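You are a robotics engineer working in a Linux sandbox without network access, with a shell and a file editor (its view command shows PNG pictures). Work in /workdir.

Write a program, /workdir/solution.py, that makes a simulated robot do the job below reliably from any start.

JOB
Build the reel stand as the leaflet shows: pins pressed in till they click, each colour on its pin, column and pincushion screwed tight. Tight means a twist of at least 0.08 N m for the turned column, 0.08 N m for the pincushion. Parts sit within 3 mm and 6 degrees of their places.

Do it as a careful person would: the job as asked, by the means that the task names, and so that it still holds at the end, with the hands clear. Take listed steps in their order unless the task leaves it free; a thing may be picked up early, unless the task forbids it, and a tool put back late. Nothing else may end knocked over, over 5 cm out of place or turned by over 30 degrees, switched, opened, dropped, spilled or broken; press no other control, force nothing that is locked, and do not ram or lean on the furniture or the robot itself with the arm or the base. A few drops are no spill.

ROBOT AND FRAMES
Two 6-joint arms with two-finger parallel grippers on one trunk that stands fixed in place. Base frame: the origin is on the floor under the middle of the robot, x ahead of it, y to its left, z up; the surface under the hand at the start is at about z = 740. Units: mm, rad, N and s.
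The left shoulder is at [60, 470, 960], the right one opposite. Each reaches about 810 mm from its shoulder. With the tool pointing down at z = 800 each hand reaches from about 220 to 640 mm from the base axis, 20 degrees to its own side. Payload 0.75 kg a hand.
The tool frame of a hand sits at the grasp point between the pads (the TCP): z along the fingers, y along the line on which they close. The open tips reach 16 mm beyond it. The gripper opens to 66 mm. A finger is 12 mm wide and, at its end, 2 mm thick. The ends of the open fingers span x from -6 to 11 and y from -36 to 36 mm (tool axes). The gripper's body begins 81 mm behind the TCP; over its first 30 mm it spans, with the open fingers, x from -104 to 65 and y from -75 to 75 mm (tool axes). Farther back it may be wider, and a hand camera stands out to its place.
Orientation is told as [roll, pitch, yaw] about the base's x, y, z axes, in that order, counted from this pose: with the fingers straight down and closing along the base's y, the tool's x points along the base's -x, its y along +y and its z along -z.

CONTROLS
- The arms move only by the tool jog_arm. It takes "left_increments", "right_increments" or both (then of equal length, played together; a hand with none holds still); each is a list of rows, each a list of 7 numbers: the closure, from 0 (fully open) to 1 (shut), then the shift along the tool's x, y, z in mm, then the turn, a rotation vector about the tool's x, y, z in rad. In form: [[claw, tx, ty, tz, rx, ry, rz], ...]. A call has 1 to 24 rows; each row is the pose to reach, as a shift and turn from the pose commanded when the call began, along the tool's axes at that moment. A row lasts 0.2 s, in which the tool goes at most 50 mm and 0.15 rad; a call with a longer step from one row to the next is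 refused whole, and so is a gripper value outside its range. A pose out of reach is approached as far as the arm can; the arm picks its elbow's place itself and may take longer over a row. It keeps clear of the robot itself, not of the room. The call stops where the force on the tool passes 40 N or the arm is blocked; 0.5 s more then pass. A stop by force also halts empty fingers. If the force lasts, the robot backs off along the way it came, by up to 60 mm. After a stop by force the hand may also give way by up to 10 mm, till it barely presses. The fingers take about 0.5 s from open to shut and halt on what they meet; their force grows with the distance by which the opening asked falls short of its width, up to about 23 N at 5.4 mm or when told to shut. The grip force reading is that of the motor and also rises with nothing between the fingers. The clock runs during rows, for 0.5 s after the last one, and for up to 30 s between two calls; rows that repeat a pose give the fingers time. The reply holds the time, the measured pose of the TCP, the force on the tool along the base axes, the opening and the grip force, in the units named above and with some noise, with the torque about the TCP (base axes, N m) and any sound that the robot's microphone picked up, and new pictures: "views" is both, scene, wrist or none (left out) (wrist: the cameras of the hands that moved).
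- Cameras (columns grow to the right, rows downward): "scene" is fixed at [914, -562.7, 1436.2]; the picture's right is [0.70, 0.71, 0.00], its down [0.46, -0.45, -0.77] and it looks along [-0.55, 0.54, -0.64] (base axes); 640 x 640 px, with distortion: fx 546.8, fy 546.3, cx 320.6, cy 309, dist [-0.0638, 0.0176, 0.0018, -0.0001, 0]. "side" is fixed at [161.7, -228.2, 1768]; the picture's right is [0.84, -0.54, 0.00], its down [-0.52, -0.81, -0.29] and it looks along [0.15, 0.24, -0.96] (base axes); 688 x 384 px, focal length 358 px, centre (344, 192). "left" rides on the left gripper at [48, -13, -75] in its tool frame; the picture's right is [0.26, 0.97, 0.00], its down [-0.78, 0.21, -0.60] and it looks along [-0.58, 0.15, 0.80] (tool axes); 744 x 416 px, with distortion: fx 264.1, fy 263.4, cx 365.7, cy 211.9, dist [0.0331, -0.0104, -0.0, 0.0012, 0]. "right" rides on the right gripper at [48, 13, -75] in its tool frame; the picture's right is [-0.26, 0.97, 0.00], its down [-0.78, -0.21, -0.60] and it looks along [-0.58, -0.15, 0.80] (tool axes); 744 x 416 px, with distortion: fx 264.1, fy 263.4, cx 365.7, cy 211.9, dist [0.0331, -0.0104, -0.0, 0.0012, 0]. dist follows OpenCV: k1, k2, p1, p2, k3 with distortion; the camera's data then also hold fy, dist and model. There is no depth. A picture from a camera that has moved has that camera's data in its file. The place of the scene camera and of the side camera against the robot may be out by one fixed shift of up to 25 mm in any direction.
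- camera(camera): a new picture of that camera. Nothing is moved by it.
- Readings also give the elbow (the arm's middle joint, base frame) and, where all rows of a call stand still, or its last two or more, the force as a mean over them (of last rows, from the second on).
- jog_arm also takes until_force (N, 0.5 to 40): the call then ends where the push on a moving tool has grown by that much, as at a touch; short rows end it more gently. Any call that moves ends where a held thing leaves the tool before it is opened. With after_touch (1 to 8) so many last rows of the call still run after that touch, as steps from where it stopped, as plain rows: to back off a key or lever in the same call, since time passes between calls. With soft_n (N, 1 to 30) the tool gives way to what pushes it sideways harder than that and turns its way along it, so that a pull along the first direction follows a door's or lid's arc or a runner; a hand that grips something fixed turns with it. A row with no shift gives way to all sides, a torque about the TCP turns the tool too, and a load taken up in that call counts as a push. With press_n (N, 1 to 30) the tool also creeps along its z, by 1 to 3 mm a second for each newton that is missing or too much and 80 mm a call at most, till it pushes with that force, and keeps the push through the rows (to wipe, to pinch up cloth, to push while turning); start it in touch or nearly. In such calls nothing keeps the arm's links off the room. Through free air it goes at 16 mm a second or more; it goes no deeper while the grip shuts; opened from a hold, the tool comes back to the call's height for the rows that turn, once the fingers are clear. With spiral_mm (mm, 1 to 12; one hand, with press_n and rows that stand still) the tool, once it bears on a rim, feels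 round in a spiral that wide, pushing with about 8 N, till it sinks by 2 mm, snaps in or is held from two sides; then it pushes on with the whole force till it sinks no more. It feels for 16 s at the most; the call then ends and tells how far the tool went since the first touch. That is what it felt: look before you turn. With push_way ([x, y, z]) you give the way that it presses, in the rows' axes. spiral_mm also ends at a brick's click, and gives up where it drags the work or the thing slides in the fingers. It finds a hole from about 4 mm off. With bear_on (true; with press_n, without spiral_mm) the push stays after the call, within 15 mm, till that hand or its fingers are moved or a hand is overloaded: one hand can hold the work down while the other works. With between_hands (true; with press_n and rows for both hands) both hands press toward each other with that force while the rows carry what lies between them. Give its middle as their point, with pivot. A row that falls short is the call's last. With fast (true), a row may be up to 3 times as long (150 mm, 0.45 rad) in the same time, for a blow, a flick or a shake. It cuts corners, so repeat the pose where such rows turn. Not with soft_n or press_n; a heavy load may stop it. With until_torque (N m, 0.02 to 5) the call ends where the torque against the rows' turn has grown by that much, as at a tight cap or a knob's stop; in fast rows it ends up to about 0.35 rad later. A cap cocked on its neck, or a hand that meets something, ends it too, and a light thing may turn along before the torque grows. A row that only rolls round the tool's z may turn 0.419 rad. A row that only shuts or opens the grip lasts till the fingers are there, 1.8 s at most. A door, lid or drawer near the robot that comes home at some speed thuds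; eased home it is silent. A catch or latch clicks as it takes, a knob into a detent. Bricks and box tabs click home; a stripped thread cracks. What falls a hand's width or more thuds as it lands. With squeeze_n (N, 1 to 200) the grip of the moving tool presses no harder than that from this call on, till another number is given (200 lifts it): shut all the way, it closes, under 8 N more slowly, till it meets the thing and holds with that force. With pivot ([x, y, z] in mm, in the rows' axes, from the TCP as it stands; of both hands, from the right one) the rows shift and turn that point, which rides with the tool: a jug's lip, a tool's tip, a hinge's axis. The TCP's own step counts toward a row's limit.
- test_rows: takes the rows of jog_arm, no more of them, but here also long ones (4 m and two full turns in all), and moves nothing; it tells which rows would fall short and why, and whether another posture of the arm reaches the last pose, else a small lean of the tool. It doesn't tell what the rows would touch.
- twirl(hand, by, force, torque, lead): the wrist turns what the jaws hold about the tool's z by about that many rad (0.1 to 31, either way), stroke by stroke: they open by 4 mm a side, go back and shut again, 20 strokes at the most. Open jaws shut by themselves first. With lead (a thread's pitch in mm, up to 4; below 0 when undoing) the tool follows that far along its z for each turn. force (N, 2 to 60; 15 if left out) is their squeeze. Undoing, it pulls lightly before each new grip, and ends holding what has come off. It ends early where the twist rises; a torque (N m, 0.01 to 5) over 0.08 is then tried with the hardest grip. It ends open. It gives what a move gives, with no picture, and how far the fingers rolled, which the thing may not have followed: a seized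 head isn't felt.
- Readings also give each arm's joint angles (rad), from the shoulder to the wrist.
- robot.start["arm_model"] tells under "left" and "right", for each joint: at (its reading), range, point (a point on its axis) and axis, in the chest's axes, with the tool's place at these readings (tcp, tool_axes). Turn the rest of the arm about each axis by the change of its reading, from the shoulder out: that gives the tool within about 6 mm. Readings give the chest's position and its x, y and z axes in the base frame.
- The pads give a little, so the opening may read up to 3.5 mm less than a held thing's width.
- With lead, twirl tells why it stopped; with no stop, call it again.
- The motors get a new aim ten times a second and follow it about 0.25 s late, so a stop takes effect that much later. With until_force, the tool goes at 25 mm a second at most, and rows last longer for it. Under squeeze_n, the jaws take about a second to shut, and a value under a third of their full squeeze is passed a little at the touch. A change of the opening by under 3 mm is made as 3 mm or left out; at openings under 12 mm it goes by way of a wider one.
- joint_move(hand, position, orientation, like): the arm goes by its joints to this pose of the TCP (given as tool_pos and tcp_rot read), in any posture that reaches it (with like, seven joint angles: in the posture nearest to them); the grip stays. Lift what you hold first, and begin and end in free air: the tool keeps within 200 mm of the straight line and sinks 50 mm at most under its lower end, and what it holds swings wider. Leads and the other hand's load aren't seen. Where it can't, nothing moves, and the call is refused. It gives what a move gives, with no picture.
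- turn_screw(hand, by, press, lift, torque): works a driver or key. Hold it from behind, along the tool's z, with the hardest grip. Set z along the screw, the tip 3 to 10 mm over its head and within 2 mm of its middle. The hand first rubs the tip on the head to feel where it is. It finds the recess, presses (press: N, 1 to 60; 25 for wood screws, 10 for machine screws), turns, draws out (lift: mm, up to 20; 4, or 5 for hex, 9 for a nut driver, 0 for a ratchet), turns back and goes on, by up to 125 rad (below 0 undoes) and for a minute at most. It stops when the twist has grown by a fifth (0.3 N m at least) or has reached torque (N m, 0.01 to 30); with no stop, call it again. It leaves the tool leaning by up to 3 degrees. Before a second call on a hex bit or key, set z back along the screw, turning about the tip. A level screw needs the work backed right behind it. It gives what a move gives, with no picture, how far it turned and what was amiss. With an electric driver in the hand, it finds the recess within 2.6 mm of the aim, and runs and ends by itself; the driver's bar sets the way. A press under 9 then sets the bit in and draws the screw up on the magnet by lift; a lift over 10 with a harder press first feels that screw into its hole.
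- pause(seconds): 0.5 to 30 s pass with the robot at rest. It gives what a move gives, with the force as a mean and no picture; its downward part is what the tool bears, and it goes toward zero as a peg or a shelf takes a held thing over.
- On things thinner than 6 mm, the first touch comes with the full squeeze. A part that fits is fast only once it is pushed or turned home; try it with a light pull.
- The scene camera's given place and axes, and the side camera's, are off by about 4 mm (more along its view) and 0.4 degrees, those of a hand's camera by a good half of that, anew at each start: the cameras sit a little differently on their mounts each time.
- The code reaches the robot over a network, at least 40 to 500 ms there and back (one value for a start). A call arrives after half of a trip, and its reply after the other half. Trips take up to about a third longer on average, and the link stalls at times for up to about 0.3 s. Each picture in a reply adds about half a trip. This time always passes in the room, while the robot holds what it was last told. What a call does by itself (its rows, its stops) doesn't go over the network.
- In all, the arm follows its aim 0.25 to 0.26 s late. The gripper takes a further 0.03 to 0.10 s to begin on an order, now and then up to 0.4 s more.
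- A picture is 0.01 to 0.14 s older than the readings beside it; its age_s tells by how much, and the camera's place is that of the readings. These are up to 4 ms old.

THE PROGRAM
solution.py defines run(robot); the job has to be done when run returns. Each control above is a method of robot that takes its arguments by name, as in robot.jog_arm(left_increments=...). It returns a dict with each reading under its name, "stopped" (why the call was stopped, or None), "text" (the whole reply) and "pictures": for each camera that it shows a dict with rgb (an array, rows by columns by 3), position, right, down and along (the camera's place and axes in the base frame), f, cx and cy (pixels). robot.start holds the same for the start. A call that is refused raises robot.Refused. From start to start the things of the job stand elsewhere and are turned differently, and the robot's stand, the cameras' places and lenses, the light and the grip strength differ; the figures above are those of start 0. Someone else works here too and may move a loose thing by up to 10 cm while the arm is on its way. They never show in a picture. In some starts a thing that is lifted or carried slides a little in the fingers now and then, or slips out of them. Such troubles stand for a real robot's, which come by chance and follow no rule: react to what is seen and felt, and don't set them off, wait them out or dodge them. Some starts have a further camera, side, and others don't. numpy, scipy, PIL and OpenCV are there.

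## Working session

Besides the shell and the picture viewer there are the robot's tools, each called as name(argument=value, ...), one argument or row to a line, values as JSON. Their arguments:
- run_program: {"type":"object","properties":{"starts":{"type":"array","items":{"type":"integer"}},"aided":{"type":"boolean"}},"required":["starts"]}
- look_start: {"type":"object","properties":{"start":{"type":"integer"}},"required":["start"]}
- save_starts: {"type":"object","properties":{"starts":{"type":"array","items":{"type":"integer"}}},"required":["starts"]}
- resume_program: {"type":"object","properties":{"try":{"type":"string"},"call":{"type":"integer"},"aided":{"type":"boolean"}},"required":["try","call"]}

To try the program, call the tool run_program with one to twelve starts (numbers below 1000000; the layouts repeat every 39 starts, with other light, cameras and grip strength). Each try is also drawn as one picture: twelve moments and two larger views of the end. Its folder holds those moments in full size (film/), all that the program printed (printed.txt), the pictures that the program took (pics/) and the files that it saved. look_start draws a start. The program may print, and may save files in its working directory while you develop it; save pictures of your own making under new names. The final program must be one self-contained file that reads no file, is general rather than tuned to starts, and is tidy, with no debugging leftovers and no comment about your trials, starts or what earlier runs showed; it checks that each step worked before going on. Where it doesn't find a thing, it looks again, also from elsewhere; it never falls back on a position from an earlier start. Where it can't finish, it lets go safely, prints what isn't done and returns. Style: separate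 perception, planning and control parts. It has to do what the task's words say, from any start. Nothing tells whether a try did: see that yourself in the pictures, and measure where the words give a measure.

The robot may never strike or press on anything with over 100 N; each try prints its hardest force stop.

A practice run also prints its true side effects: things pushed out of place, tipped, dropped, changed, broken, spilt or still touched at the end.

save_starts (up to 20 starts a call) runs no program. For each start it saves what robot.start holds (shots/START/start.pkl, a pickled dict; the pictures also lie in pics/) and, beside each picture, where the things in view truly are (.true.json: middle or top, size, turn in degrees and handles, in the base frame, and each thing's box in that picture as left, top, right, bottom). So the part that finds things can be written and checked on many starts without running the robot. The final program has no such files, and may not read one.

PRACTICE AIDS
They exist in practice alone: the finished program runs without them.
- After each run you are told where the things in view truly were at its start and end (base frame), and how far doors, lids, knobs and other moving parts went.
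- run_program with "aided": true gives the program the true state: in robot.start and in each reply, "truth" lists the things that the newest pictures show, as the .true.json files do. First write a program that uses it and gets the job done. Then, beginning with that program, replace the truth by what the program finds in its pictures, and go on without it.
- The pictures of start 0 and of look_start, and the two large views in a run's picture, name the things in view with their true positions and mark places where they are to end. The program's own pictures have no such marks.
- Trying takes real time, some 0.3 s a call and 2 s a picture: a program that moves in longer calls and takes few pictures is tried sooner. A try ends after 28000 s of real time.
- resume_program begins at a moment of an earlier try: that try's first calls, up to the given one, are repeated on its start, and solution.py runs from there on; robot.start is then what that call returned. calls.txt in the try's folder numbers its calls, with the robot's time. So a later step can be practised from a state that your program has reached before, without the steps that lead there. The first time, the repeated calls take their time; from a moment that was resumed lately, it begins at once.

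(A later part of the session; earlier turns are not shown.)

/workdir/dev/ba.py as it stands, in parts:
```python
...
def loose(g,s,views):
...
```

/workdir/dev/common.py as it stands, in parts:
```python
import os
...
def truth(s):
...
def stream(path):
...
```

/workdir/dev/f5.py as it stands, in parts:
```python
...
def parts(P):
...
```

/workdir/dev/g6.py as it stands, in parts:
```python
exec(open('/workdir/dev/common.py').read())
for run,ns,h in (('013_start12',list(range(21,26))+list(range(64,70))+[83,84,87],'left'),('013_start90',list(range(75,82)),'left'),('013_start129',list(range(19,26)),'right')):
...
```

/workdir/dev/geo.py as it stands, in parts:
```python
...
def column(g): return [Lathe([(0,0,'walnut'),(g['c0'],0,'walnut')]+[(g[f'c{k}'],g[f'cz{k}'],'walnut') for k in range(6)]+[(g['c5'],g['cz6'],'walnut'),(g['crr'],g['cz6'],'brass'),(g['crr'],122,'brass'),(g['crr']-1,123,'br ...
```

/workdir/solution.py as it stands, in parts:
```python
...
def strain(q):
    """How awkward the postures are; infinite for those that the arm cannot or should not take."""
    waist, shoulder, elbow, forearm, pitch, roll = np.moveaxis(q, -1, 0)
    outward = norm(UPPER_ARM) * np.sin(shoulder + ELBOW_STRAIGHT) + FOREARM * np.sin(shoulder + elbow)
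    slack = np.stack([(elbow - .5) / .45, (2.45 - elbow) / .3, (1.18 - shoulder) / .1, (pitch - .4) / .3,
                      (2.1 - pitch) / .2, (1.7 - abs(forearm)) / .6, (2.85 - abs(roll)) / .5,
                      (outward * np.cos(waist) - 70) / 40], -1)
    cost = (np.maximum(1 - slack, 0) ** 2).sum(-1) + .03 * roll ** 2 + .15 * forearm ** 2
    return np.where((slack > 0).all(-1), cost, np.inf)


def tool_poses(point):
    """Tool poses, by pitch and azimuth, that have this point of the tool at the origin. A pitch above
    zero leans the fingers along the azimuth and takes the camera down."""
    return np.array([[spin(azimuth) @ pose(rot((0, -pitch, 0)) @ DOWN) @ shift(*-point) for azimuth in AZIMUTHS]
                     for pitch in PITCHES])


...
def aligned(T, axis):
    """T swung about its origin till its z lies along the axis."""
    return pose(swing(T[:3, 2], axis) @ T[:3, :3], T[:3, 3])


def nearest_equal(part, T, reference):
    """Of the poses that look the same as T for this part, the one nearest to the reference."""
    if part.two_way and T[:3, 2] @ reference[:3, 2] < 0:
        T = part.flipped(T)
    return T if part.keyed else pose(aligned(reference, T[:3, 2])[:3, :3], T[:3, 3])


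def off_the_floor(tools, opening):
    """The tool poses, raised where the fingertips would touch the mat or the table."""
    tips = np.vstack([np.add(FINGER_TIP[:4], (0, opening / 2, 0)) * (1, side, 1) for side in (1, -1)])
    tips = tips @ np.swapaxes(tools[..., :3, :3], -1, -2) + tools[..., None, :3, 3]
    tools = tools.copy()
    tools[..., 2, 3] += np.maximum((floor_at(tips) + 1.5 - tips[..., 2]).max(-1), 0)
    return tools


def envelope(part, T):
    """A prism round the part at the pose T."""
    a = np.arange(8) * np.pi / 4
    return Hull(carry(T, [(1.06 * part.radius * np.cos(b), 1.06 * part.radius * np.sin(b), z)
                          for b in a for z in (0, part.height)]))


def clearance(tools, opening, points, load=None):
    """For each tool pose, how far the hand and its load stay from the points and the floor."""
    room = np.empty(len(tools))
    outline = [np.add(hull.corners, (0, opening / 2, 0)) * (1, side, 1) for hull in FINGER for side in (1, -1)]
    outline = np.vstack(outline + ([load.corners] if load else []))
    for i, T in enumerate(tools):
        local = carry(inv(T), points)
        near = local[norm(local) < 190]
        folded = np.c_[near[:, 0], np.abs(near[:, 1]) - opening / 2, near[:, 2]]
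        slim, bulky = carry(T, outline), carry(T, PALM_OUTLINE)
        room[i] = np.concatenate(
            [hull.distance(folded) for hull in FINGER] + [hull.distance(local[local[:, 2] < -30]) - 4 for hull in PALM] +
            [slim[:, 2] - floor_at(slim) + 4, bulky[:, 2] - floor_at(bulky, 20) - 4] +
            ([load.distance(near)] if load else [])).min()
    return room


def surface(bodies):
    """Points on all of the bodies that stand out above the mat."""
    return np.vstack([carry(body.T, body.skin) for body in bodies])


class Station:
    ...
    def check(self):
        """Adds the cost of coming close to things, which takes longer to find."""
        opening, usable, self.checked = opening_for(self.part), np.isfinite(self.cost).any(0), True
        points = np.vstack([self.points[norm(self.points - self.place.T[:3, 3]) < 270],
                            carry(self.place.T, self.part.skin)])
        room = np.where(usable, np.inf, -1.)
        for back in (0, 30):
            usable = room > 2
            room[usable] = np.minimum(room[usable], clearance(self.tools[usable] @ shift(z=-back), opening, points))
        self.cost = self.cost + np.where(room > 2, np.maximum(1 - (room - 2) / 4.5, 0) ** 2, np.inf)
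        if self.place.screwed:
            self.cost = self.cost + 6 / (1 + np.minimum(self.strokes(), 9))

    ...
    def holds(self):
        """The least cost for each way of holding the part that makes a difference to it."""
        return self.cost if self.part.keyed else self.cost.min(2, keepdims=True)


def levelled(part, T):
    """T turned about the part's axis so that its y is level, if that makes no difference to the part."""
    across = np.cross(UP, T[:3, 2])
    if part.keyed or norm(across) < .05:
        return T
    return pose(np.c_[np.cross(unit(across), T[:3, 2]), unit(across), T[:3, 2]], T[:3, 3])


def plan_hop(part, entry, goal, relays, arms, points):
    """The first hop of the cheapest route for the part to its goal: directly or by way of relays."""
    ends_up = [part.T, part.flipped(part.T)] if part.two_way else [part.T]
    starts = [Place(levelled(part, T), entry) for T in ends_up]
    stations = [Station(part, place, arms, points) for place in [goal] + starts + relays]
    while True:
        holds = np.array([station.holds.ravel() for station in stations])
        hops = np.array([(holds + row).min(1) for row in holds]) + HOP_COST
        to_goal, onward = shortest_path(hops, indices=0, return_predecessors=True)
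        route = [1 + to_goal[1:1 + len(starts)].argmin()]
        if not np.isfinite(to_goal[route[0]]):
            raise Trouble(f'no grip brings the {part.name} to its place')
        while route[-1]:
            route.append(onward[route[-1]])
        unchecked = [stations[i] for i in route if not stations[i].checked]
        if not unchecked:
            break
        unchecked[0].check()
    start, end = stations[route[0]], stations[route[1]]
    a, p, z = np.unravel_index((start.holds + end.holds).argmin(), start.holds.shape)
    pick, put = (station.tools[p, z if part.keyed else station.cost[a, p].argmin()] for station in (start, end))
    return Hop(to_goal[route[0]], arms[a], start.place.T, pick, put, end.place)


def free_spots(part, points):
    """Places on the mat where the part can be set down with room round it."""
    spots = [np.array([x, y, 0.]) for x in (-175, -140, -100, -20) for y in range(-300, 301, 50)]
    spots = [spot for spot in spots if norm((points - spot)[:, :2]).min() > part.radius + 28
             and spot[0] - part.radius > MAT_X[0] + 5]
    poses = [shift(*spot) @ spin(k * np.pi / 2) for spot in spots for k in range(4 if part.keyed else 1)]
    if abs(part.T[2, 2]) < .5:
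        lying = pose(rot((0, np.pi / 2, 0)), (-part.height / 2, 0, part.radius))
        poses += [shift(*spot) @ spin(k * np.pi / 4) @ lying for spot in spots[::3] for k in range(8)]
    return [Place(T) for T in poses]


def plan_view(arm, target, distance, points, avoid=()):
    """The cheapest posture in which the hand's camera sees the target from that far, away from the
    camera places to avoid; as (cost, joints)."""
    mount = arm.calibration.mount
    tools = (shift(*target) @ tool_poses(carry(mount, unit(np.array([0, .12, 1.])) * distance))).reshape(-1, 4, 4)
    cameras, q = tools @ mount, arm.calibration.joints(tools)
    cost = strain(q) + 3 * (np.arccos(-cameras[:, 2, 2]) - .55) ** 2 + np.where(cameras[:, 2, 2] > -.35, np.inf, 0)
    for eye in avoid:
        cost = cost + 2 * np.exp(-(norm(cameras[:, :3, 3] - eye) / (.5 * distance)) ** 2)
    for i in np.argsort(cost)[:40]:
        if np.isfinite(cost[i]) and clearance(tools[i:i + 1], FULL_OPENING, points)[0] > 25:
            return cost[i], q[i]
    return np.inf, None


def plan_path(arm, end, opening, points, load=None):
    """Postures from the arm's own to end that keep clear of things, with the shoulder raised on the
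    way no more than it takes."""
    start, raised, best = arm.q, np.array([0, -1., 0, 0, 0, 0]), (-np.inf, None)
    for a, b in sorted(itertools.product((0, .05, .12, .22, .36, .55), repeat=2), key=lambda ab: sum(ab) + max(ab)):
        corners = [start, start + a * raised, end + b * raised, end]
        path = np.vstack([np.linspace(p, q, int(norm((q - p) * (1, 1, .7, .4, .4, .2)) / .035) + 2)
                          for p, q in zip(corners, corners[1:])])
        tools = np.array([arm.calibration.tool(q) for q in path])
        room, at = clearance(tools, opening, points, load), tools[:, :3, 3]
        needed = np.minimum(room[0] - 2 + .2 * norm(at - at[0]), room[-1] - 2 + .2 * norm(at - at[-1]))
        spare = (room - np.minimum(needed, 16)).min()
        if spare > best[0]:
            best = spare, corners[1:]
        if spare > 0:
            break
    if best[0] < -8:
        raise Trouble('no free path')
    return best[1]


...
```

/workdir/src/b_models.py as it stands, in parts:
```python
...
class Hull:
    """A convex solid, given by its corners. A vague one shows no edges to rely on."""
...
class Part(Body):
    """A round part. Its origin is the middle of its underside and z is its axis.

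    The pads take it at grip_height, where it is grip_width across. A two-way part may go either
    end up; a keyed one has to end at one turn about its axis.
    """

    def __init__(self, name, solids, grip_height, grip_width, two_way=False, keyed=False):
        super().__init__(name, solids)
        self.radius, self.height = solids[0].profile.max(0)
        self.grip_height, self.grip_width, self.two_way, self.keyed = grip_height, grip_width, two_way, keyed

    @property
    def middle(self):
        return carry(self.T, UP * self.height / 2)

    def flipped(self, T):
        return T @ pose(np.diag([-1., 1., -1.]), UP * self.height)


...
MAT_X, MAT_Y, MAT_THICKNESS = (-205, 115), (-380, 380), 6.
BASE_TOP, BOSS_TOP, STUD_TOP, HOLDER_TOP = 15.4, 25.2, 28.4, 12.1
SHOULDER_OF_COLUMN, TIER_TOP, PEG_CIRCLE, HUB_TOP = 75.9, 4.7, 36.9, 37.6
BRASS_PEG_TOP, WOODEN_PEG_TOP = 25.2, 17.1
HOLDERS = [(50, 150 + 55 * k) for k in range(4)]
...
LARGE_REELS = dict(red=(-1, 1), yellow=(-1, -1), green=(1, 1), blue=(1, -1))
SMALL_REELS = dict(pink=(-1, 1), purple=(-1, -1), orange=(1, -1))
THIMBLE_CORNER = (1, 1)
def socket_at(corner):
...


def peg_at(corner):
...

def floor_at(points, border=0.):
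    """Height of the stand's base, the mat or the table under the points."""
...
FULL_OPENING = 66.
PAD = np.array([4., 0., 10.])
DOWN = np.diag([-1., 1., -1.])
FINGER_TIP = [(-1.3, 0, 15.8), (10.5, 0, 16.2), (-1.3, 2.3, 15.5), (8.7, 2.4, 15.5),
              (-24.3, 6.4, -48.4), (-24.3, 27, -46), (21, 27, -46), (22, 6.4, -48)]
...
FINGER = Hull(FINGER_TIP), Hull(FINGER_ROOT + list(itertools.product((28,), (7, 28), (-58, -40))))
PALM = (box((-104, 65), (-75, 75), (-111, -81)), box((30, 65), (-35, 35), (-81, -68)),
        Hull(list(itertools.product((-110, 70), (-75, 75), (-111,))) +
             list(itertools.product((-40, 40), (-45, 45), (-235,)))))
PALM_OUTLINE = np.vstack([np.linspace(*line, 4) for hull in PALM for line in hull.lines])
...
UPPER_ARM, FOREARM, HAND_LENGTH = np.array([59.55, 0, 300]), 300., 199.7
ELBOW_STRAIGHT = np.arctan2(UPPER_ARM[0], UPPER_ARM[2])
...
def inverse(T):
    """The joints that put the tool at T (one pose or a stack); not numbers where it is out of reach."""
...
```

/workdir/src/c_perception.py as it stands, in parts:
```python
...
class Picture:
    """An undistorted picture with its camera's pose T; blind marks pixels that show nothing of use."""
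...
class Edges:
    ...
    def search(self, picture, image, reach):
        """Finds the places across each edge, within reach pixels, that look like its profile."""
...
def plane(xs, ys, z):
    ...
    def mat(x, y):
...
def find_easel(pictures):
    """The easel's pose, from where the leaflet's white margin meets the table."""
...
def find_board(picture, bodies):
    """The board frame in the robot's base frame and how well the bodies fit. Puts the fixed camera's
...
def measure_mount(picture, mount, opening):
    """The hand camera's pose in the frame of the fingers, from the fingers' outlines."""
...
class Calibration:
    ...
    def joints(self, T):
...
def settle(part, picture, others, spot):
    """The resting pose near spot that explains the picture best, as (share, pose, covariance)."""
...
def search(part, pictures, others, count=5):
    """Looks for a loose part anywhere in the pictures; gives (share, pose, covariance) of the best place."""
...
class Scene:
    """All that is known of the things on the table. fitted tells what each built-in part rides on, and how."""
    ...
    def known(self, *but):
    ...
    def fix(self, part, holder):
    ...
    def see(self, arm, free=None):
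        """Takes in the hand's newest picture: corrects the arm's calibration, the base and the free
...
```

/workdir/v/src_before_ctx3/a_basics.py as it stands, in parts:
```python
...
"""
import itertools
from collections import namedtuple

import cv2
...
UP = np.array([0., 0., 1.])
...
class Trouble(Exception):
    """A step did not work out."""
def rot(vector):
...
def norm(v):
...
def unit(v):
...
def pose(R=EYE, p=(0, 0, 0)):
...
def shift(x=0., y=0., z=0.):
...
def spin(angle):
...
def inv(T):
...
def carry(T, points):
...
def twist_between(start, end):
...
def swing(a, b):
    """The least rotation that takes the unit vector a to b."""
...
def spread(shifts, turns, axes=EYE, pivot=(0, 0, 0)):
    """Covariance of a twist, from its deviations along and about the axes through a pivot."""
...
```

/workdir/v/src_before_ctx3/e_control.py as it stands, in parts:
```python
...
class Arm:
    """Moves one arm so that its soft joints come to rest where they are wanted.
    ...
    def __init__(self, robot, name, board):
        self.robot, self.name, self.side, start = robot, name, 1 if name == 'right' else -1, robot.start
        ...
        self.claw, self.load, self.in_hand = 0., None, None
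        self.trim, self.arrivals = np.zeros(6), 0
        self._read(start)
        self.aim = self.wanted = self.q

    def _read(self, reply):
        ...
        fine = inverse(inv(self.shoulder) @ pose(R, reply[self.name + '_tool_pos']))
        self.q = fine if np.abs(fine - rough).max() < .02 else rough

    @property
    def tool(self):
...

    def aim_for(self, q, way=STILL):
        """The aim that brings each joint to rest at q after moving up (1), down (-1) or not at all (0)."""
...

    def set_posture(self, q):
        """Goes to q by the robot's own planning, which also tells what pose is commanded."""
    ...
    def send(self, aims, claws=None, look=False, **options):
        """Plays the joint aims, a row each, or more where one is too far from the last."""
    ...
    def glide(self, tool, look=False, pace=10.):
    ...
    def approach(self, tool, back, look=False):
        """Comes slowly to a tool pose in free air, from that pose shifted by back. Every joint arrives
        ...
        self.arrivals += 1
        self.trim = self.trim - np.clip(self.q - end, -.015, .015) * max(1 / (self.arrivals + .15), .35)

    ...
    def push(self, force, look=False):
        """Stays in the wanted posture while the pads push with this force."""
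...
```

```bash
cd /workdir; cat > src/d_planning.py <<'P'
# ===================================================================================== PLANNING

PITCHES, AZIMUTHS = np.radians(np.arange(-90, 91, 5)), np.arange(24) * np.pi / 12
FINGER_GAP = 7.         # between each open finger and the part
BACK_OFF = 45.          # the hand comes in along its fingers from this far
HEADROOM = 16.          # a carried part stops this far over what it goes on or in
CRUISE = 44.            # paths keep above this height, in case a loose part has been moved
HOP_COST = 2.           # against the cost of awkward postures and tight places
FINGERTIPS = np.array([4.8, 0., 16.])

# One arm takes a part that it sees at seen_at with its tool at pick, and brings it to the place.
Hop = namedtuple('Hop', 'cost arm seen_at pick place')
# An arm holds a part with its tool at this pose; if it is screwed, it can turn it clockwise by arc.
Hold = namedtuple('Hold', 'cost arm tool arc')


class Place:
    """Where a part can go: at the pose local on the body holder. It enters by entry mm, and finds its
    way in from capture mm aside."""

    def __init__(self, holder, local, entry=0., capture=3., screwed=False):
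        self.holder, self.local, self.entry, self.capture, self.screwed = holder, local, entry, capture, screwed

    @property
    def T(self):
        return self.holder.T @ self.local


def strain(q):
    """How awkward the postures are; infinite for those that the arm cannot or should not take."""
    waist, shoulder, elbow, forearm, pitch, roll = np.moveaxis(q, -1, 0)
    outward = norm(UPPER_ARM) * np.sin(shoulder + ELBOW_STRAIGHT) + FOREARM * np.sin(shoulder + elbow)
    slack = np.stack([(elbow - .5) / .45, (2.45 - elbow) / .3, (1.18 - shoulder) / .1, (pitch - .4) / .3,
                      (2.1 - pitch) / .2, (1.7 - abs(forearm)) / .6, (2.85 - abs(roll)) / .5,
                      (outward * np.cos(waist) - 70) / 40], -1)
    cost = (np.maximum(1 - slack, 0) ** 2).sum(-1) + .03 * roll ** 2 + .15 * forearm ** 2
    return np.where((slack > 0).all(-1), cost, np.inf)


def tool_poses(point):
    """Tool poses, by pitch and azimuth, that have this point of the tool at the origin. A pitch above
    zero leans the fingers along the azimuth and takes the camera down."""
    return np.array([[spin(azimuth) @ pose(rot((0, -pitch, 0)) @ DOWN) @ shift(*-point) for azimuth in AZIMUTHS]
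                     for pitch in PITCHES])


PINCHES = tool_poses(PAD)


def opening_for(part):
    return min(part.grip_width + 2 * FINGER_GAP, FULL_OPENING)


def aligned(T, axis):
    """T swung about its origin till its z lies along the axis."""
    return pose(swing(T[:3, 2], axis) @ T[:3, :3], T[:3, 3])


def nearest_equal(part, T, reference):
    """Of the poses that look the same as T for this part, the one nearest to the reference."""
    if part.two_way and T[:3, 2] @ reference[:3, 2] < 0:
        T = part.flipped(T)
    return T if part.keyed else pose(aligned(reference, T[:3, 2])[:3, :3], T[:3, 3])


def levelled(part, T):
    """T turned about the part's axis so that its y is level, if that makes no difference to the part."""
    across = np.cross(UP, T[:3, 2])
    if part.keyed or norm(across) < .05:
        return T
    return pose(np.c_[np.cross(unit(across), T[:3, 2]), unit(across), T[:3, 2]], T[:3, 3])


def off_the_floor(tools, opening):
    """The tool poses, raised where the fingertips would touch the mat or the table."""
    tips = np.vstack([np.add(FINGER_TIP[:4], (0, opening / 2, 0)) * (1, side, 1) for side in (1, -1)])
    tips = tips @ np.swapaxes(tools[..., :3, :3], -1, -2) + tools[..., None, :3, 3]
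    tools = tools.copy()
    tools[..., 2, 3] += np.maximum((floor_at(tips) + 1.5 - tips[..., 2]).max(-1), 0)
    return tools


def envelope(part, T):
    """A prism round the part at the pose T."""
    a = np.arange(8) * np.pi / 4
    return Hull(carry(T, [(1.06 * part.radius * np.cos(b), 1.06 * part.radius * np.sin(b), z)
                          for b in a for z in (0, part.height)]))


def clearance(tools, opening, points, load=None):
    """For each tool pose, how far the hand and its load stay from the points and the floor."""
    room = np.empty(len(tools))
    outline = [np.add(hull.corners, (0, opening / 2, 0)) * (1, side, 1) for hull in FINGER for side in (1, -1)]
    outline = np.vstack(outline + ([load.corners] if load else []))
    for i, T in enumerate(tools):
        local = carry(inv(T), points)
        near = local[norm(local) < 190]
        folded = np.c_[near[:, 0], np.abs(near[:, 1]) - opening / 2, near[:, 2]]
        slim, bulky = carry(T, outline), carry(T, PALM_OUTLINE)
        room[i] = np.concatenate(
            [hull.distance(folded) for hull in FINGER] + [hull.distance(local[local[:, 2] < -30]) - 4 for hull in PALM] +
            [slim[:, 2] - floor_at(slim) + 4, bulky[:, 2] - floor_at(bulky, 20) - 4] +
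            ([load.distance(near)] if load else [])).min()
    return room


def surface(bodies):
    """Points on all of the bodies that stand out above the mat."""
    return np.vstack([carry(body.T, body.skin) for body in bodies])


class Station:
    """What it costs each arm to hold a part at a place, by pitch and azimuth of the grip; or, for a part
    that is in the hand already, by azimuth alone."""

    def __init__(self, part, place, arms, points, in_hand=None):
        self.part, self.place, self.arms, self.points, self.checked = part, place, arms, points, False
        if in_hand is None:
            self.tools = off_the_floor(place.T @ shift(z=part.grip_height) @ PINCHES, opening_for(part))
        else:
            self.tools = place.T @ np.array([[spin(a) for a in ([0] if part.keyed else AZIMUTHS)]]) @ inv(in_hand)
        stages = (self.tools, self.tools @ shift(z=-BACK_OFF), shift(z=place.entry + HEADROOM) @ self.tools)
        camera_side, across, along = np.moveaxis(self.tools[..., 2, :3], -1, 0)
        self.joints = np.array([[arm.calibration.joints(T) for T in stages] for arm in arms])
        self.cost = (strain(self.joints).max(1) + 1.2 * np.arccos(np.clip(-along, -1, 1)) ** 2 + 20 * across ** 2 +
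                     3 * np.maximum(camera_side + .1, 0) ** 2)
        self.cost[:, (np.abs(across) > .4) | (along > -.35)] = np.inf
        self.arcs = np.zeros(self.cost.shape)

    def check(self):
        """Adds the cost of coming close to things, which takes longer to find."""
        opening, usable, self.checked = opening_for(self.part), np.isfinite(self.cost).any(0), True
        points = np.vstack([self.points[norm(self.points - self.place.T[:3, 3]) < 270],
                            carry(self.place.T, self.part.skin)])
        room = np.where(usable, np.inf, -1.)
        for back in (0, 30):
            usable = room > 2
            room[usable] = np.minimum(room[usable], clearance(self.tools[usable] @ shift(z=-back), opening, points))
        self.cost = self.cost + np.where(room > 2, np.maximum(1 - (room - 2) / 4.5, 0) ** 2, np.inf)
        if self.place.screwed:
            self.weigh_strokes()
        return self

    def weigh_strokes(self):
        """Lets each grip cost what the best clockwise stroke from it does."""
        q, worst, options = self.joints[:, 0], self.cost, []
        smooth = np.abs(q - np.roll(q, 1, 2)).max(-1) < .7
        for steps in range(1, 17):
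            onward = np.where(np.roll(smooth, steps - 1, 2), np.roll(self.cost, steps, 2), np.inf)
            worst = np.maximum(worst, onward)
            options.append(worst + 10 / steps)
        self.cost, self.arcs = np.min(options, axis=0), (np.argmin(options, axis=0) + 1) * AZIMUTHS[1]

    @property
    def holds(self):
        """The least cost for each way of holding the part that makes a difference to it."""
        return self.cost if self.part.keyed else self.cost.min(2, keepdims=True)

    def best(self):
        index = np.unravel_index(self.cost.argmin(), self.cost.shape)
        return Hold(self.cost[index], self.arms[index[0]], self.tools[index[1:]], self.arcs[index])


def plan_hop(part, start, goal, relays, arms, points):
    """The first hop of the cheapest route for the part to its goal: directly or by way of relays."""
    ends_up = [part.T, part.flipped(part.T)] if part.two_way else [part.T]
    starts = [Place(start.holder, inv(start.holder.T) @ levelled(part, T), start.entry) for T in ends_up]
    stations = [Station(part, place, arms, points) for place in [goal] + starts + relays]
    while True:
        holds = np.array([station.holds.ravel() for station in stations])
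        hops = np.array([(holds + row).min(1) for row in holds]) + HOP_COST
        to_goal, onward = shortest_path(hops, indices=0, return_predecessors=True)
        route = [1 + to_goal[1:1 + len(starts)].argmin()]
        if not np.isfinite(to_goal[route[0]]):
            return Hop(np.inf, None, None, None, None)
        while route[-1]:
            route.append(onward[route[-1]])
        unchecked = [stations[i] for i in route if not stations[i].checked]
        if not unchecked:
            break
        unchecked[0].check()
    first, second = stations[route[0]], stations[route[1]]
    a, p, z = np.unravel_index((first.holds + second.holds).argmin(), first.holds.shape)
    pick = first.tools[p, z if part.keyed else first.cost[a, p].argmin()]
    return Hop(to_goal[route[0]], arms[a], first.place.T, pick, second.place)


def free_spots(part, board, points):
    """Places on the mat where the part can be set down with room round it."""
    spots = [np.array([x, y, 0.]) for x in (-175, -140, -100, -20) for y in range(-300, 301, 50)]
    spots = [spot for spot in spots if norm((points - spot)[:, :2]).min() > part.radius + 28
             and spot[0] - part.radius > MAT_X[0] + 5]
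    poses = [shift(*spot) @ spin(k * np.pi / 2) for spot in spots for k in range(4 if part.keyed else 1)]
    poses = poses if part.radius > 5 else []
    if abs(part.T[2, 2]) < .5:
        lying = pose(rot((0, np.pi / 2, 0)), (-part.height / 2, 0, part.radius))
        poses += [shift(*spot) @ spin(k * np.pi / 4) @ lying for spot in spots[::3] for k in range(8)]
    return [Place(board, T) for T in poses]


def plan_press(top, arms, points):
    """The best way to set the shut fingertips on the point top from above."""
    tools = (shift(*top) @ tool_poses(FINGERTIPS)).reshape(-1, 4, 4)
    lean, options = np.arccos(np.clip(-tools[:, 2, 2], -1, 1)), []
    for arm in arms:
        cost = strain(np.array([arm.calibration.joints(shift(z=z) @ tools) for z in (0, 20)])).max(0)
        cost = cost + 10 * lean ** 2 + 3 * np.maximum(tools[:, 2, 0], 0) + np.where(lean < .62, 0, np.inf)
        options += [Hold(cost[i], arm, tools[i], 0.) for i in np.flatnonzero(np.isfinite(cost))]
    for hold in sorted(options, key=lambda hold: hold.cost):
        if clearance([shift(z=-3) @ hold.tool], 0., points)[0] > 6:
            return hold
    raise Trouble('no hand can press there')


def plan_view(arm, target, distance, points, avoid=()):
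    """The cheapest posture in which the hand's camera sees the target from that far, away from the
    camera places to avoid; as (cost, joints)."""
    mount = arm.calibration.mount
    tools = (shift(*target) @ tool_poses(carry(mount, unit(np.array([0, .12, 1.])) * distance))).reshape(-1, 4, 4)
    cameras, q = tools @ mount, arm.calibration.joints(tools)
    cost = strain(q) + 3 * (np.arccos(-cameras[:, 2, 2]) - .55) ** 2 + np.where(cameras[:, 2, 2] > -.35, np.inf, 0)
    for eye in avoid:
        cost = cost + 2 * np.exp(-(norm(cameras[:, :3, 3] - eye) / (.5 * distance)) ** 2)
    for i in np.argsort(cost)[:60]:
        if np.isfinite(cost[i]) and clearance(tools[i:i + 1], FULL_OPENING, points)[0] > 25:
            return cost[i], q[i]
    return np.inf, None


def plan_path(arm, end, opening, points, load=None):
    """Postures from the arm's own to end that keep clear of things, with the shoulder raised on the
    way no more than it takes."""
    start, raised, best = arm.q, np.array([0, -1., 0, 0, 0, 0]), (-np.inf, None)
    for a, b in sorted(itertools.product((0, .05, .12, .22, .36, .55), repeat=2), key=lambda ab: sum(ab) + max(ab)):
        corners = [start, start + a * raised, end + b * raised, end]
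        path = np.vstack([np.linspace(p, q, int(norm((q - p) * (1, 1, .7, .4, .4, .2)) / .035) + 2)
                          for p, q in zip(corners, corners[1:])])
        tools = np.array([arm.calibration.tool(q) for q in path])
        room, at = clearance(tools, opening, points, load), tools[:, :3, 3]
        needed = np.minimum(room[0] - 2 + .2 * norm(at - at[0]), room[-1] - 2 + .2 * norm(at - at[-1]))
        lowest = (tools[:, 2, :3] @ np.vstack([FINGERTIPS, *([load.corners] if load else [])]).T).min(1) + at[:, 2]
        away = np.minimum(norm((at - at[0])[:, :2]), norm((at - at[-1])[:, :2]))
        spare = min((room - np.minimum(needed, 16)).min(), np.where(away > 45, lowest - CRUISE - 10, 1).min())
        if spare > best[0]:
            best = spare, corners[1:]
        if spare > 0:
            break
    if best[0] < -8:
        raise Trouble('no free path')
    return best[1]


class Groping:
    """Where to try next for a hole, as an offset from where it is seen, given the tries that failed."""
    CELL = .2

    def __init__(self, capture):
        self.capture, self.offsets = capture, plane(*[np.arange(-30, 31) * self.CELL] * 2, 0)
        self.chance = (1 + (norm(self.offsets) / 1.6) ** 2) ** -2.5

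    def failed_at(self, offset):
        self.chance *= 1 - .75 * np.exp(-(norm((self.offsets - offset)[..., :2]) / self.capture) ** 4)

    @property
    def next(self):
        worth = cv2.GaussianBlur(self.chance, (0, 0), .6 * self.capture / self.CELL)
        return self.offsets.reshape(-1, 3)[worth.argmax()]
P
cat > src/f_job.py <<'P'
# ====================================================================================== THE JOB

PIN_SEAT = 16.3                 # height of a pin's underside once it has clicked
THREAD_PITCH, THREAD_LENGTH = 1., 6.
TIGHT = .16                     # N m: twice the twist that is asked for


class Handler:
    """Finds, picks up and puts down the parts. places tells where those sit that are not simply loose."""

    def __init__(self, robot):
        self.robot, self.scene = robot, Scene()
        self.overview = Picture(robot.start['pictures']['scene'])
        board, _ = find_board(self.overview, self.scene.known())
        self.arms = [Arm(robot, name, board) for name in ('left', 'right')]
        self.holders = [Place(self.scene.board, shift(*at), HOLDER_TOP, 1.1) for at in HOLDERS]
        self.busy, self.places, self.pictures = None, {}, []

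    # ----- moving about

    def obstacles(self, *but):
        return surface(self.scene.known(*but))

    @staticmethod
    def parked(arm):
        return inverse(pose(DOWN, (260, 40 * arm.side, 40)))

    def travel(self, arm, q, opening=None, look=True):
        """Takes the arm to a posture, once the other one is out of the way."""
        if self.busy not in (None, arm):
            self.travel(self.busy, self.parked(self.busy), look=False)
        self.busy = arm
        if not np.isfinite(q).all():
            raise Trouble(f'the {arm.name} arm cannot reach there')
        load = arm.load and envelope(arm.load, arm.in_hand)
        corners = plan_path(arm, q, max(arm.opening, opening or 0), self.obstacles(arm.load), load)
        if opening is not None:
            arm.claw = 1 - opening / FULL_OPENING
        arm.travel(corners, look)

    def travel_to(self, arm, tool, opening=None):
        self.travel(arm, arm.calibration.joints(tool), opening)

    # ----- finding the parts

    def view(self, target, distance, arms=None, avoid=()):
        """Takes a picture of the target with the hand that does it most easily."""
        plans = [(*plan_view(arm, np.array(target, float), distance, self.obstacles(), avoid), arm)
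                 for arm in arms or self.arms]
        cost, q, arm = min(plans, key=lambda plan: plan[0] + .7 * (plan[2] is not self.busy))
        if np.isfinite(cost):
            self.travel(arm, q, FULL_OPENING)
            self.pictures.append(self.scene.see(arm)[0])

    def survey(self):
        """Looks all over the mat with both hands and the fixed camera."""
        self.pictures = []
        for arm in self.arms:
            for x, y, distance in ((-40, 60, 290), (-130, 130, 250), (-130, 310, 250), (20, 260, 270)):
                self.view((x, -arm.side * y, 0), distance, [arm])
        self.pictures.append(self.overview)

    def begin(self):
        for arm in self.arms:
            picture = Picture(self.robot.start['pictures'][arm.name])
            arm.calibration.mount, _ = measure_mount(picture, arm.calibration.mount, arm.opening)
            arm.set_posture(self.parked(arm))
        self.survey()
        self.scene.easel.T = find_easel(self.pictures)
        for pin, holder in zip(self.scene.pins, self.holders):
            pin.T, self.places[pin] = holder.T, holder
        for part in self.scene.parts:
            self.find(part)

    def find(self, part):
        """Searches the pictures at hand for a part that is missing."""
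        if part.T is None:
            share, T, _ = search(part, self.pictures, self.scene.known(part))
            part.T = T if share > .3 else None
        return part.T is not None

    def lose(self, part):
        if part.T is not None:
            part.last_seen, part.T = part.middle * (1, 1, 0), None
        self.places.pop(part, None)
        self.scene.fitted.pop(part, None)

    def locate(self, part):
        """Looks for a missing part: round where it was, from several sides, and then everywhere."""
        if part.T is None and part.last_seen is not None:
            self.pictures = []
            for distance in (270, 220, 300):
                self.view(part.last_seen, distance, avoid=[picture.eye for picture in self.pictures])
                if len(self.pictures) > 1 and self.find(part):
                    break
        if part.T is None:
            self.survey()
        if not self.find(part):
            raise Trouble(f'the {part.name} is nowhere to be seen')

    def sight(self, arm, part, cov):
        """Measures a part in the hand's newest picture; it is lost if it is not where it should be."""
        _, result = self.scene.see(arm, {part: cov})
        if result.counts[part] > 8 and result.qualities[part] < .25:
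            self.lose(part)
            raise Trouble(f'the {part.name} is not where it was')

    # ----- picking up

    def close_in(self, arm, part, tool_for, tolerance=(1.5, 1., 1.5)):
        """Brings the open fingers round the part; tool_for() gives the pose for that, as now believed."""
        for _ in range(4):
            tool = tool_for()
            if (np.abs(carry(inv(arm.tool) @ tool, PAD) - PAD) < tolerance).all():
                break
            arm.approach(tool, -14 * tool[:3, 2], look=True)
            self.sight(arm, part, part.cov + spread(.3, .005))

    def grasp(self, arm, part, look=False):
        arm.hold(0., look)
        if not max(part.grip_width - 7, 2.5) < arm.opening < part.grip_width + 3:
            raise Trouble(f'the fingers missed the {part.name}')

    def pick(self, part, hop):
        arm, scene, opening, place = hop.arm, self.scene, opening_for(part), self.places.get(part)
        self.travel_to(arm, hop.pick @ shift(z=-BACK_OFF), opening)
        if place:
            self.sight(arm, part, spread((.3, .3, .3), (.02, .02, .01)))
        else:
            picture, expected = scene.see(arm)[0], part.T
            share, T, cov = settle(part, picture, scene.known(part), part.middle * (1, 1, 0))
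            part.T = expected
            if share < .3:
                self.lose(part)
                raise Trouble(f'the {part.name} is not where it was')
            part.T = T
            self.sight(arm, part, cov)
            change = twist_between(hop.seen_at, nearest_equal(part, part.T, hop.seen_at))
            if norm(change[:3]) > 12 or norm(change[3:]) > .25:
                raise Trouble(f'the {part.name} lies otherwise than it seemed')
        grip = inv(hop.seen_at) @ hop.pick
        self.close_in(arm, part, lambda: off_the_floor(nearest_equal(part, part.T, hop.seen_at) @ grip, opening))
        self.grasp(arm, part, look=True)
        held = inv(arm.tool) @ nearest_equal(part, part.T, hop.seen_at)
        middle = carry(held, UP * part.grip_height) * (1, 0, 1)
        arm.load = part
        arm.in_hand = pose(aligned(held, unit(held[:3, 2] * (1, 0, 1)))[:3, :3], middle) @ shift(z=-part.grip_height)
        self.see_load(arm)
        self.places.pop(part, None)
        scene.fitted.pop(part, None)
        arm.wanted = arm.q
        arm.glide(shift(z=place.entry + 3 if place else 6) @ arm.tool, pace=4)
        arm.glide(shift(z=36) @ arm.wanted_tool, look=True)
        self.see_load(arm)

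    # ----- putting down

    def see_load(self, arm, free=None):
        """Measures how the load sits in the fingers."""
        part = arm.load
        if arm.opening < max(part.grip_width - 8, 2.5):
            raise Trouble(f'the {part.name} slipped out')
        pivot = carry(arm.tool, PAD) - (arm.tool @ arm.in_hand)[:3, 3]
        slide = .25 if part.radius < 5 else 1.
        slip = spread((slide, .25, slide), (.015, .04, .015), arm.tool[:3, :3], pivot)
        picture, result = self.scene.see(arm, {part: slip, **(free or {})})
        return result

    @staticmethod
    def miss(arm, T):
        """How far the load's underside is from that of the pose T."""
        return (arm.tool @ arm.in_hand)[:3, 3] - T[:3, 3]

    @staticmethod
    def tool_for(arm, T):
        """The tool pose, nearest to the present one, that has the load at T."""
        return nearest_equal(arm.load, T, arm.tool @ arm.in_hand) @ inv(arm.in_hand)

    def plan_put(self, arm, place):
        return Station(arm.load, place, [arm], self.obstacles(arm.load), arm.in_hand).check().best()

    def line_up(self, arm, place, offset):
        """Brings the load to just over its place, aside by the offset."""
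        for k in range(4):
            tool = self.tool_for(arm, shift(*offset + UP * (place.entry + 3)) @ place.T)
            arm.approach(tool, 13 * UP, look=k == 0)
            if k == 0:
                self.see_load(arm)
            if norm((self.miss(arm, place.T) - offset)[:2]) < .55 * place.capture ** .7:
                break

    def sink(self, arm, place):
        """Lowers the load till something bears it; gives how far above its seat that is."""
        lag, floor = arm.lag, -5. if place.entry else -10.
        while arm.lag - lag < 2.2 and self.miss(arm, place.T)[2] > floor:
            height = self.miss(arm, place.T)[2]
            free_run = 4 < height < place.entry - 4.5 and not place.screwed
            lag = arm.lag - min(max(arm.lag - lag - .5, 0), 2)
            arm.glide(shift(z=-np.clip(height - 2.5, 3, 9) if free_run else -3) @ arm.wanted_tool, pace=2.5)
        return self.miss(arm, place.T)[2]

    def put(self, arm, place):
        """Brings the load to its place and lowers it into it; gives how it is then held."""
        hold, groping = self.plan_put(arm, place), Groping(place.capture)
        if not np.isfinite(hold.cost):
            raise Trouble(f'the {arm.load.name} cannot be put there as it is held')
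        self.travel_to(arm, shift(z=place.entry + HEADROOM) @ hold.tool)
        self.see_load(arm)
        for _ in range(14):
            self.line_up(arm, place, groping.next)
            if self.sink(arm, place) < max(place.entry - 3.5, 5):
                return hold
            groping.failed_at(self.miss(arm, place.T))
            arm.glide(self.tool_for(arm, shift(z=place.entry + HEADROOM) @ place.T), look=True, pace=6)
            self.see_load(arm)
        raise Trouble(f'the {arm.load.name} does not go in')

    def let_go(self, arm, place):
        part, arm.load = arm.load, None
        part.T = nearest_equal(part, place.T, arm.tool @ arm.in_hand) if place.entry else arm.tool @ arm.in_hand
        if place.entry:
            self.places[part] = place
        arm.relax(opening_for(part))

    def withdraw(self, arm):
        arm.glide(arm.wanted_tool @ shift(z=-BACK_OFF), look=True)

    def relays(self, part):
        """The places where a part can wait for another grip."""
        spots = free_spots(part, self.scene.board, self.obstacles(part))
        empty = [holder for holder in self.holders if holder not in self.places.values()]
        return spots + (empty if part in self.scene.pins else [])

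    def plan(self, part, goal):
        start = self.places.get(part, Place(self.scene.board, part.T))
        return plan_hop(part, start, goal, self.relays(part), self.arms, self.obstacles(part))

    def recover(self):
        """After trouble: gets the hand free and empty."""
        arm = self.busy
        part = arm.load
        if part and arm.opening < max(part.grip_width - 8, 2.5):
            part.T, arm.load = arm.tool @ arm.in_hand, None
            self.lose(part)
        if not arm.load:
            arm.relax(min(arm.opening + 2 * FINGER_GAP, FULL_OPENING) if arm.claw == 1 else None)
        arm.retreat(50 * UP if arm.load else -BACK_OFF * arm.tool[:3, 2])
        if arm.load:
            places = sorted(self.relays(part), key=lambda place: norm(place.T[:3, 3] - arm.tool[:3, 3]))
            for place in places:
                if np.isfinite(self.plan_put(arm, place).cost):
                    self.put(arm, place)
                    self.let_go(arm, place)
                    return self.withdraw(arm)
            raise Trouble(f'there is nowhere to put the {part.name} down')


class Builder(Handler):
    """Does the leaflet's steps and checks each of them."""

    def bring(self, part, goal):
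        """Takes the part to the goal, by as many hops as it needs, and leaves the fingers round it."""
        for _ in range(4):
            self.locate(part)
            hop = self.plan(part, goal)
            if not np.isfinite(hop.cost):
                raise Trouble(f'no grip brings the {part.name} to its place')
            self.pick(part, hop)
            hold = self.put(hop.arm, hop.place)
            if hop.place is goal:
                return hold
            self.let_go(hop.arm, hop.place)
            self.withdraw(hop.arm)
        raise Trouble(f'the {part.name} does not get to its place')

    def set_in(self, part, goal):
        """Puts a part in its place, lets go and looks whether it sits there."""
        arm = self.bring(part, goal).arm
        self.let_go(arm, goal)
        self.withdraw(arm)
        self.sight(arm, part, spread((.5, .5, 2), (.02, .02, .05)))
        self.scene.fix(part, goal.holder)

    def press_home(self, pin, socket):
        """Presses the pin down with the shut fingertips till it clicks."""
        hold = plan_press(carry(pin.T, UP * pin.height), self.arms, self.obstacles(pin))
        arm = hold.arm

        def over(height):
            return pose(hold.tool[:3, :3], carry(pin.T, UP * pin.height) + UP * height) @ shift(*-FINGERTIPS)

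        self.travel_to(arm, over(18), 0.)
        self.sight(arm, pin, spread((.3, .3, .5), (.015, .015, .01)))
        for _ in range(4):
            arm.approach(over(3), 13 * UP)
            if norm((arm.tool - over(3))[:2, 3]) < 1:
                break
        lag = arm.lag
        arm.heard.clear()
        while arm.lag - lag < 2.2 and (arm.tool - over(0))[2, 3] > -5:
            arm.glide(shift(z=-3) @ arm.wanted_tool, pace=2.5)
        arm.wanted = arm.q
        for force in range(10, 39, 4):
            if 'snap' in arm.heard or (arm.tool - over(0))[2, 3] < -5:
                break
            arm.push(-UP * force)
        arm.push(np.zeros(3))
        arm.glide(over(25), look=True)
        self.sight(arm, pin, spread((.3, .3, 1), (.015, .015, .01)))
        if 'snap' not in arm.heard:
            raise Trouble(f'{pin.name} did not click')
        pin.T = socket.T
        self.scene.fix(pin, socket.holder)

    def fit_pin(self, socket):
        pin = next((pin for pin, place in self.places.items() if place is socket), None)
        if pin is None:
            spare = [pin for pin in self.scene.pins if pin not in self.scene.fitted]
            for pin in spare:
                self.locate(pin)
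            pin = min(spare, key=lambda pin: self.plan(pin, socket).cost)
            self.set_in(pin, socket)
        self.press_home(pin, socket)

    def attempt(self, name, step, *arguments):
        """Does a step, and again after trouble."""
        for _ in range(6):
            try:
                return step(*arguments)
            except Trouble as trouble:
                print(f'{name}: {trouble}')
                self.recover()
        raise Trouble(f'{name} did not work out')

    def steps(self):
        """The leaflet's steps, as (name, method, arguments)."""
        scene, base, tier = self.scene, self.scene.base, self.scene.tier
        far_first = sorted(LARGE_REELS, key=lambda colour: -LARGE_REELS[colour][0])
        for colour in far_first:
            socket = Place(base, shift(*socket_at(LARGE_REELS[colour]), PIN_SEAT), BOSS_TOP - PIN_SEAT, 1.)
            yield f'pin for the {colour} reel', self.fit_pin, socket
        yield 'column', self.screw_on, scene.column, Place(base, shift(z=BASE_TOP), STUD_TOP - BASE_TOP, 1.5, True)
        for colour in far_first:
            on_pin = Place(base, shift(*socket_at(LARGE_REELS[colour]), BOSS_TOP), PIN_SEAT + 57 - BOSS_TOP)
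            yield f'{colour} reel', self.set_in, scene.reels[colour], on_pin
        rod = scene.column.height - SHOULDER_OF_COLUMN
        yield 'upper tier', self.set_in, tier, Place(base, shift(z=BASE_TOP + SHOULDER_OF_COLUMN), rod, 1.5)
        for colour in sorted(SMALL_REELS, key=lambda colour: -SMALL_REELS[colour][0]):
            on_peg = Place(tier, shift(*peg_at(SMALL_REELS[colour]), TIER_TOP), BRASS_PEG_TOP - TIER_TOP)
            yield f'{colour} reel', self.set_in, scene.reels[colour], on_peg
        on_peg = Place(tier, shift(*peg_at(THIMBLE_CORNER), TIER_TOP), WOODEN_PEG_TOP - TIER_TOP, 2.)
        yield 'thimble', self.set_in, scene.thimble, on_peg
        on_rod = Place(base, shift(z=BASE_TOP + SHOULDER_OF_COLUMN + HUB_TOP), rod - HUB_TOP, 1.5, True)
        yield 'pincushion', self.screw_on, scene.cushion, on_rod
P
python - <<'P'
p='/workdir/src/e_control.py'; s=open(p).read()
s=s.replace("""        self.trim, self.arrivals = np.zeros(6), 0
        self._read(start)""","""        self.trim, self.arrivals, self.heard = np.zeros(6), 0, set()
        self._read(start)""")
s=s.replace("""        self.q = fine if np.abs(fine - rough).max() < .02 else rough
""","""        self.q = fine if np.abs(fine - rough).max() < .02 else rough
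        self.heard.update(re.findall('[a-z]+', str(reply.get('heard'))))
""")
s=s.replace("""    def aim_for(self""","""    @property
    def lag(self):
        \"\"\"How far the pads are above where they are wanted.\"\"\"
        return (self.tool - self.wanted_tool)[2] @ np.r_[PAD, 1]

    def aim_for(self""")
s=s.replace("max(1 / (self.arrivals + .15), .35)","max(1 / (self.arrivals + .3), .3)")
s+='''
    def relax(self, opening=None):
        """Stops pushing on what the hand touches, then takes the fingers to this opening."""
        self.wanted = self.q
        aim, claw = self.aim_for(self.q), self.claw if opening is None else 1 - opening / FULL_OPENING
        self.send([aim] * 4, [self.claw] * 2 + [claw] * 2)

    def retreat(self, way):
        """Backs out along the way, as far as the arm reaches, and makes sure of what is commanded."""
        self.wanted = self.q
        for share in (1, .6, .3):
            if np.isfinite(self.calibration.joints(shift(*share * way) @ self.tool)).all():
                self.glide(shift(*share * way) @ self.tool, pace=8)
                break
        self.set_posture(self.wanted)
'''
open(p,'w').write(s)
p='/workdir/src/a_basics.py'; s=open(p).read()
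s=s.replace("import itertools\n","import itertools\nimport re\n"); open(p,'w').write(s)
p='/workdir/src/b_models.py'; s=open(p).read()
s=s.replace("""self.keyed = grip_height, grip_width, two_way, keyed
""","""self.keyed = grip_height, grip_width, two_way, keyed
        self.last_seen = None
"""); open(p,'w').write(s)
P
grep -h "snap" runs/013_start*/dev.log | head -3; python - <<'P'
exec(open('/workdir/dev/common.py').read())
for c in stream('/workdir/runs/013_start90/calls.pkl'):
    if 'heard' in c[3]: print(c[0],repr(c[3]['heard']))
P
sed -n '/hop/,$p' runs/013_start129/dev.log | cut -c1-200 | grep -v "^left_\|^right_\|^chest\|^time" | head -40
```

```text
#87 jog_arm None ['heard: snap']
#93 jog_arm None ['heard: snap']
93 'snap'
hop right 2.1003054800824796 9.99126659777986
#12 t55 travel r rows11 err[-1.4 -3.5 -1. ] mrad[-4.4 -4.5 10.9  0.7  0.5 -1. ] open38.1
#12 see r q0.84 n231 tool[ 0.  -0.5  0.7] base[-0.11  0.76] 0.003 0.1s
#13 t58 approach r rows8 err[-0.2  0.4 -1.7] mrad[ 0.5  6.9 -7.7  0.6  7.7 -1.1] open38.1
#13 see r q0.77 n283 tool[ 0.1  0.2 -0.5] base[-0.07  0.67] 0.008 | column q0.75 n180 d[ 0.  -0.1  0.3] [ 0.1 -0.1 -0.7] 0.1s
#14 t60 approach r rows7 err[-0.5  0.8  1.2] mrad[ 1.1 -4.8  5.2  2.3 -5.5  1. ] open38.1
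#14 see r q0.76 n284 tool[0.7 0.1 0.2] base[-0.22  0.75] 0.009 | column q0.75 n176 d[-0.2 -0.2  0.2] [-0.  -0.   0.2] 0.1s
#16 t63 glide r rows5 err[-1.9 -0.8 -0.7] mrad[ 0.6 -4.  10.   0.6 -3.9  2.3] open23.4
#17 t66 travel r rows10 err[-1.7 -2.5 -3.9] mrad[-1.2  2.4  7.1  1.2  4.1  1.4] open23.4
#17 see r q0.85 n400 tool[-0.2 -0.3  0.7] base[-0.1   0.11] -0.001 | column q0.83 n134 d[-1.4 -0.6  0.1] [ 0.7 -0.3 -0.1] 0.1s
#18 t68 approach r rows6 err[-0.8  0.4  1.3] mrad[ 1.  -2.  -0.6  1.6  3.4  2.3] open23.4
#18 see r q0.81 n395 tool[ 0.1  0.1 -0.6] base[-0.06  0.08] -0.001 | column q0.75 n134 d[-0.   0.   0.1] [-0.   0.1  0. ] 0.1s
#19 t71 approach r rows6 err[-0.3  0.7 -1.4] mrad[ 1.9  0.5  4.1 -2.1 -7.8  1.8] open23.4
#19 see r q0.78 n399 tool[-0.2 -0.   0.7] base[0.02 0.06] -0.001 | column q0.72 n134 d[-0.   0.   0.1] [-0.  0.  0.] 0.1s
#20 t73 approach r rows6 err[-0.8  1.  -1. ] mrad[ 2.1  2.6 -1.7 -0.2 -0.3  1.9] open23.4
#21 t75 approach r rows6 err[0.4 0.1 0.8] mrad[-0.5  0.5 -3.7  0.3  2.9 -0.6] open23.4
CHECKPOINT over call 21
lined miss [ 0.44  0.18 16.34] tilt [-0.   -0.03] F None T [-0.04, 0.07, -0.06] open 23.4 32.9
#22 t76 glide r rows4 err[-0.  -0.7 -0.4] mrad[-0.  -4.2  9.8 -2.2 -8.7  1.4] open23.4
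lag -0.4 miss [ 0.19 -0.61 12.1 ] tilt [-0.2  -0.06] F None T [0.11, -0.02, -0.01] open 23.4 32.6
#23 t78 glide r rows4 err[-0.5 -1.4 -0.5] mrad[-0.9 -2.8  6.6 -0.2 -0.8  0. ] open23.4
lag -0.5 miss [-0.6  -1.53  9.05] tilt [0.11 0.13] F None T [0.06, 0.02, -0.01] open 23.4 33.0
#24 t80 glide r rows4 err[-0.5 -0.8 -0.9] mrad[ 0.1 -0.8  4.4 -0.9 -1.   1.6] open23.4
lag -0.9 miss [-0.64 -0.93  5.6 ] tilt [0.08 0.13] F None T [-0.13, 0.14, -0.02] open 23.4 33.3
#25 t81 glide r rows4 err[-0.4 -0.7  2.8] mrad[-0.2 -5.4  0.5 -0.7  7.   1.7] open23.4
lag 2.8 miss [-0.48 -0.86  6.27] tilt [0.07 0.1 ] F None T [-0.14, 0.16, -0.04] open 23.4 32.4
#26 see r q0.76 n413 tool[ 0.2 -0.1 -0.5] base[-0.1  -0.28] -0.003 | column q0.68 n135 d[0.  0.1 0. ] [-0.1  0.   0. ] 0.1s
seen miss [-0.16 -0.62  5.7 ] tilt [0.13 0.11] F [-3.12, -3.7, 6.84] T [-0.12, 0.14, 0.01] open 23.4 33.2
TRUE [([443.0, -40.0, 828.0], 0, -75.0)]
CHECKPOINT on call 26
#27 twirl the twist at the wrist rose to the torque asked for ['fingers rolled: 1.169', 'strokes: 2', 'stopped: the twist at the wrist rose to the torque asked for']
fingers rolled: 1.169
strokes: 2
stopped: the twist at the wrist rose to the torque asked for
twirl miss [-4.62 -2.23 -1.49] tilt [ 2.62 -0.94] F [-0.25, -0.14, 0.3] T [0.05, 0.0, -0.06] open 57.0 0.1
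#28 twirl the twist at the wrist rose to the torque asked for ['fingers rolled: 0.873', 'strokes: 2', 'stopped: the twist at the wrist rose to the torque asked for']
fingers rolled: 0.873
strokes: 2
stopped: the twist at the wrist rose to the torque asked for
twirl miss [-5.38 -5.11 -5.32] tilt [ 1.95 -0.08] F [0.11, 0.48, 0.05] T [0.04, 0.03, -0.08] open 37.8 0.1
```

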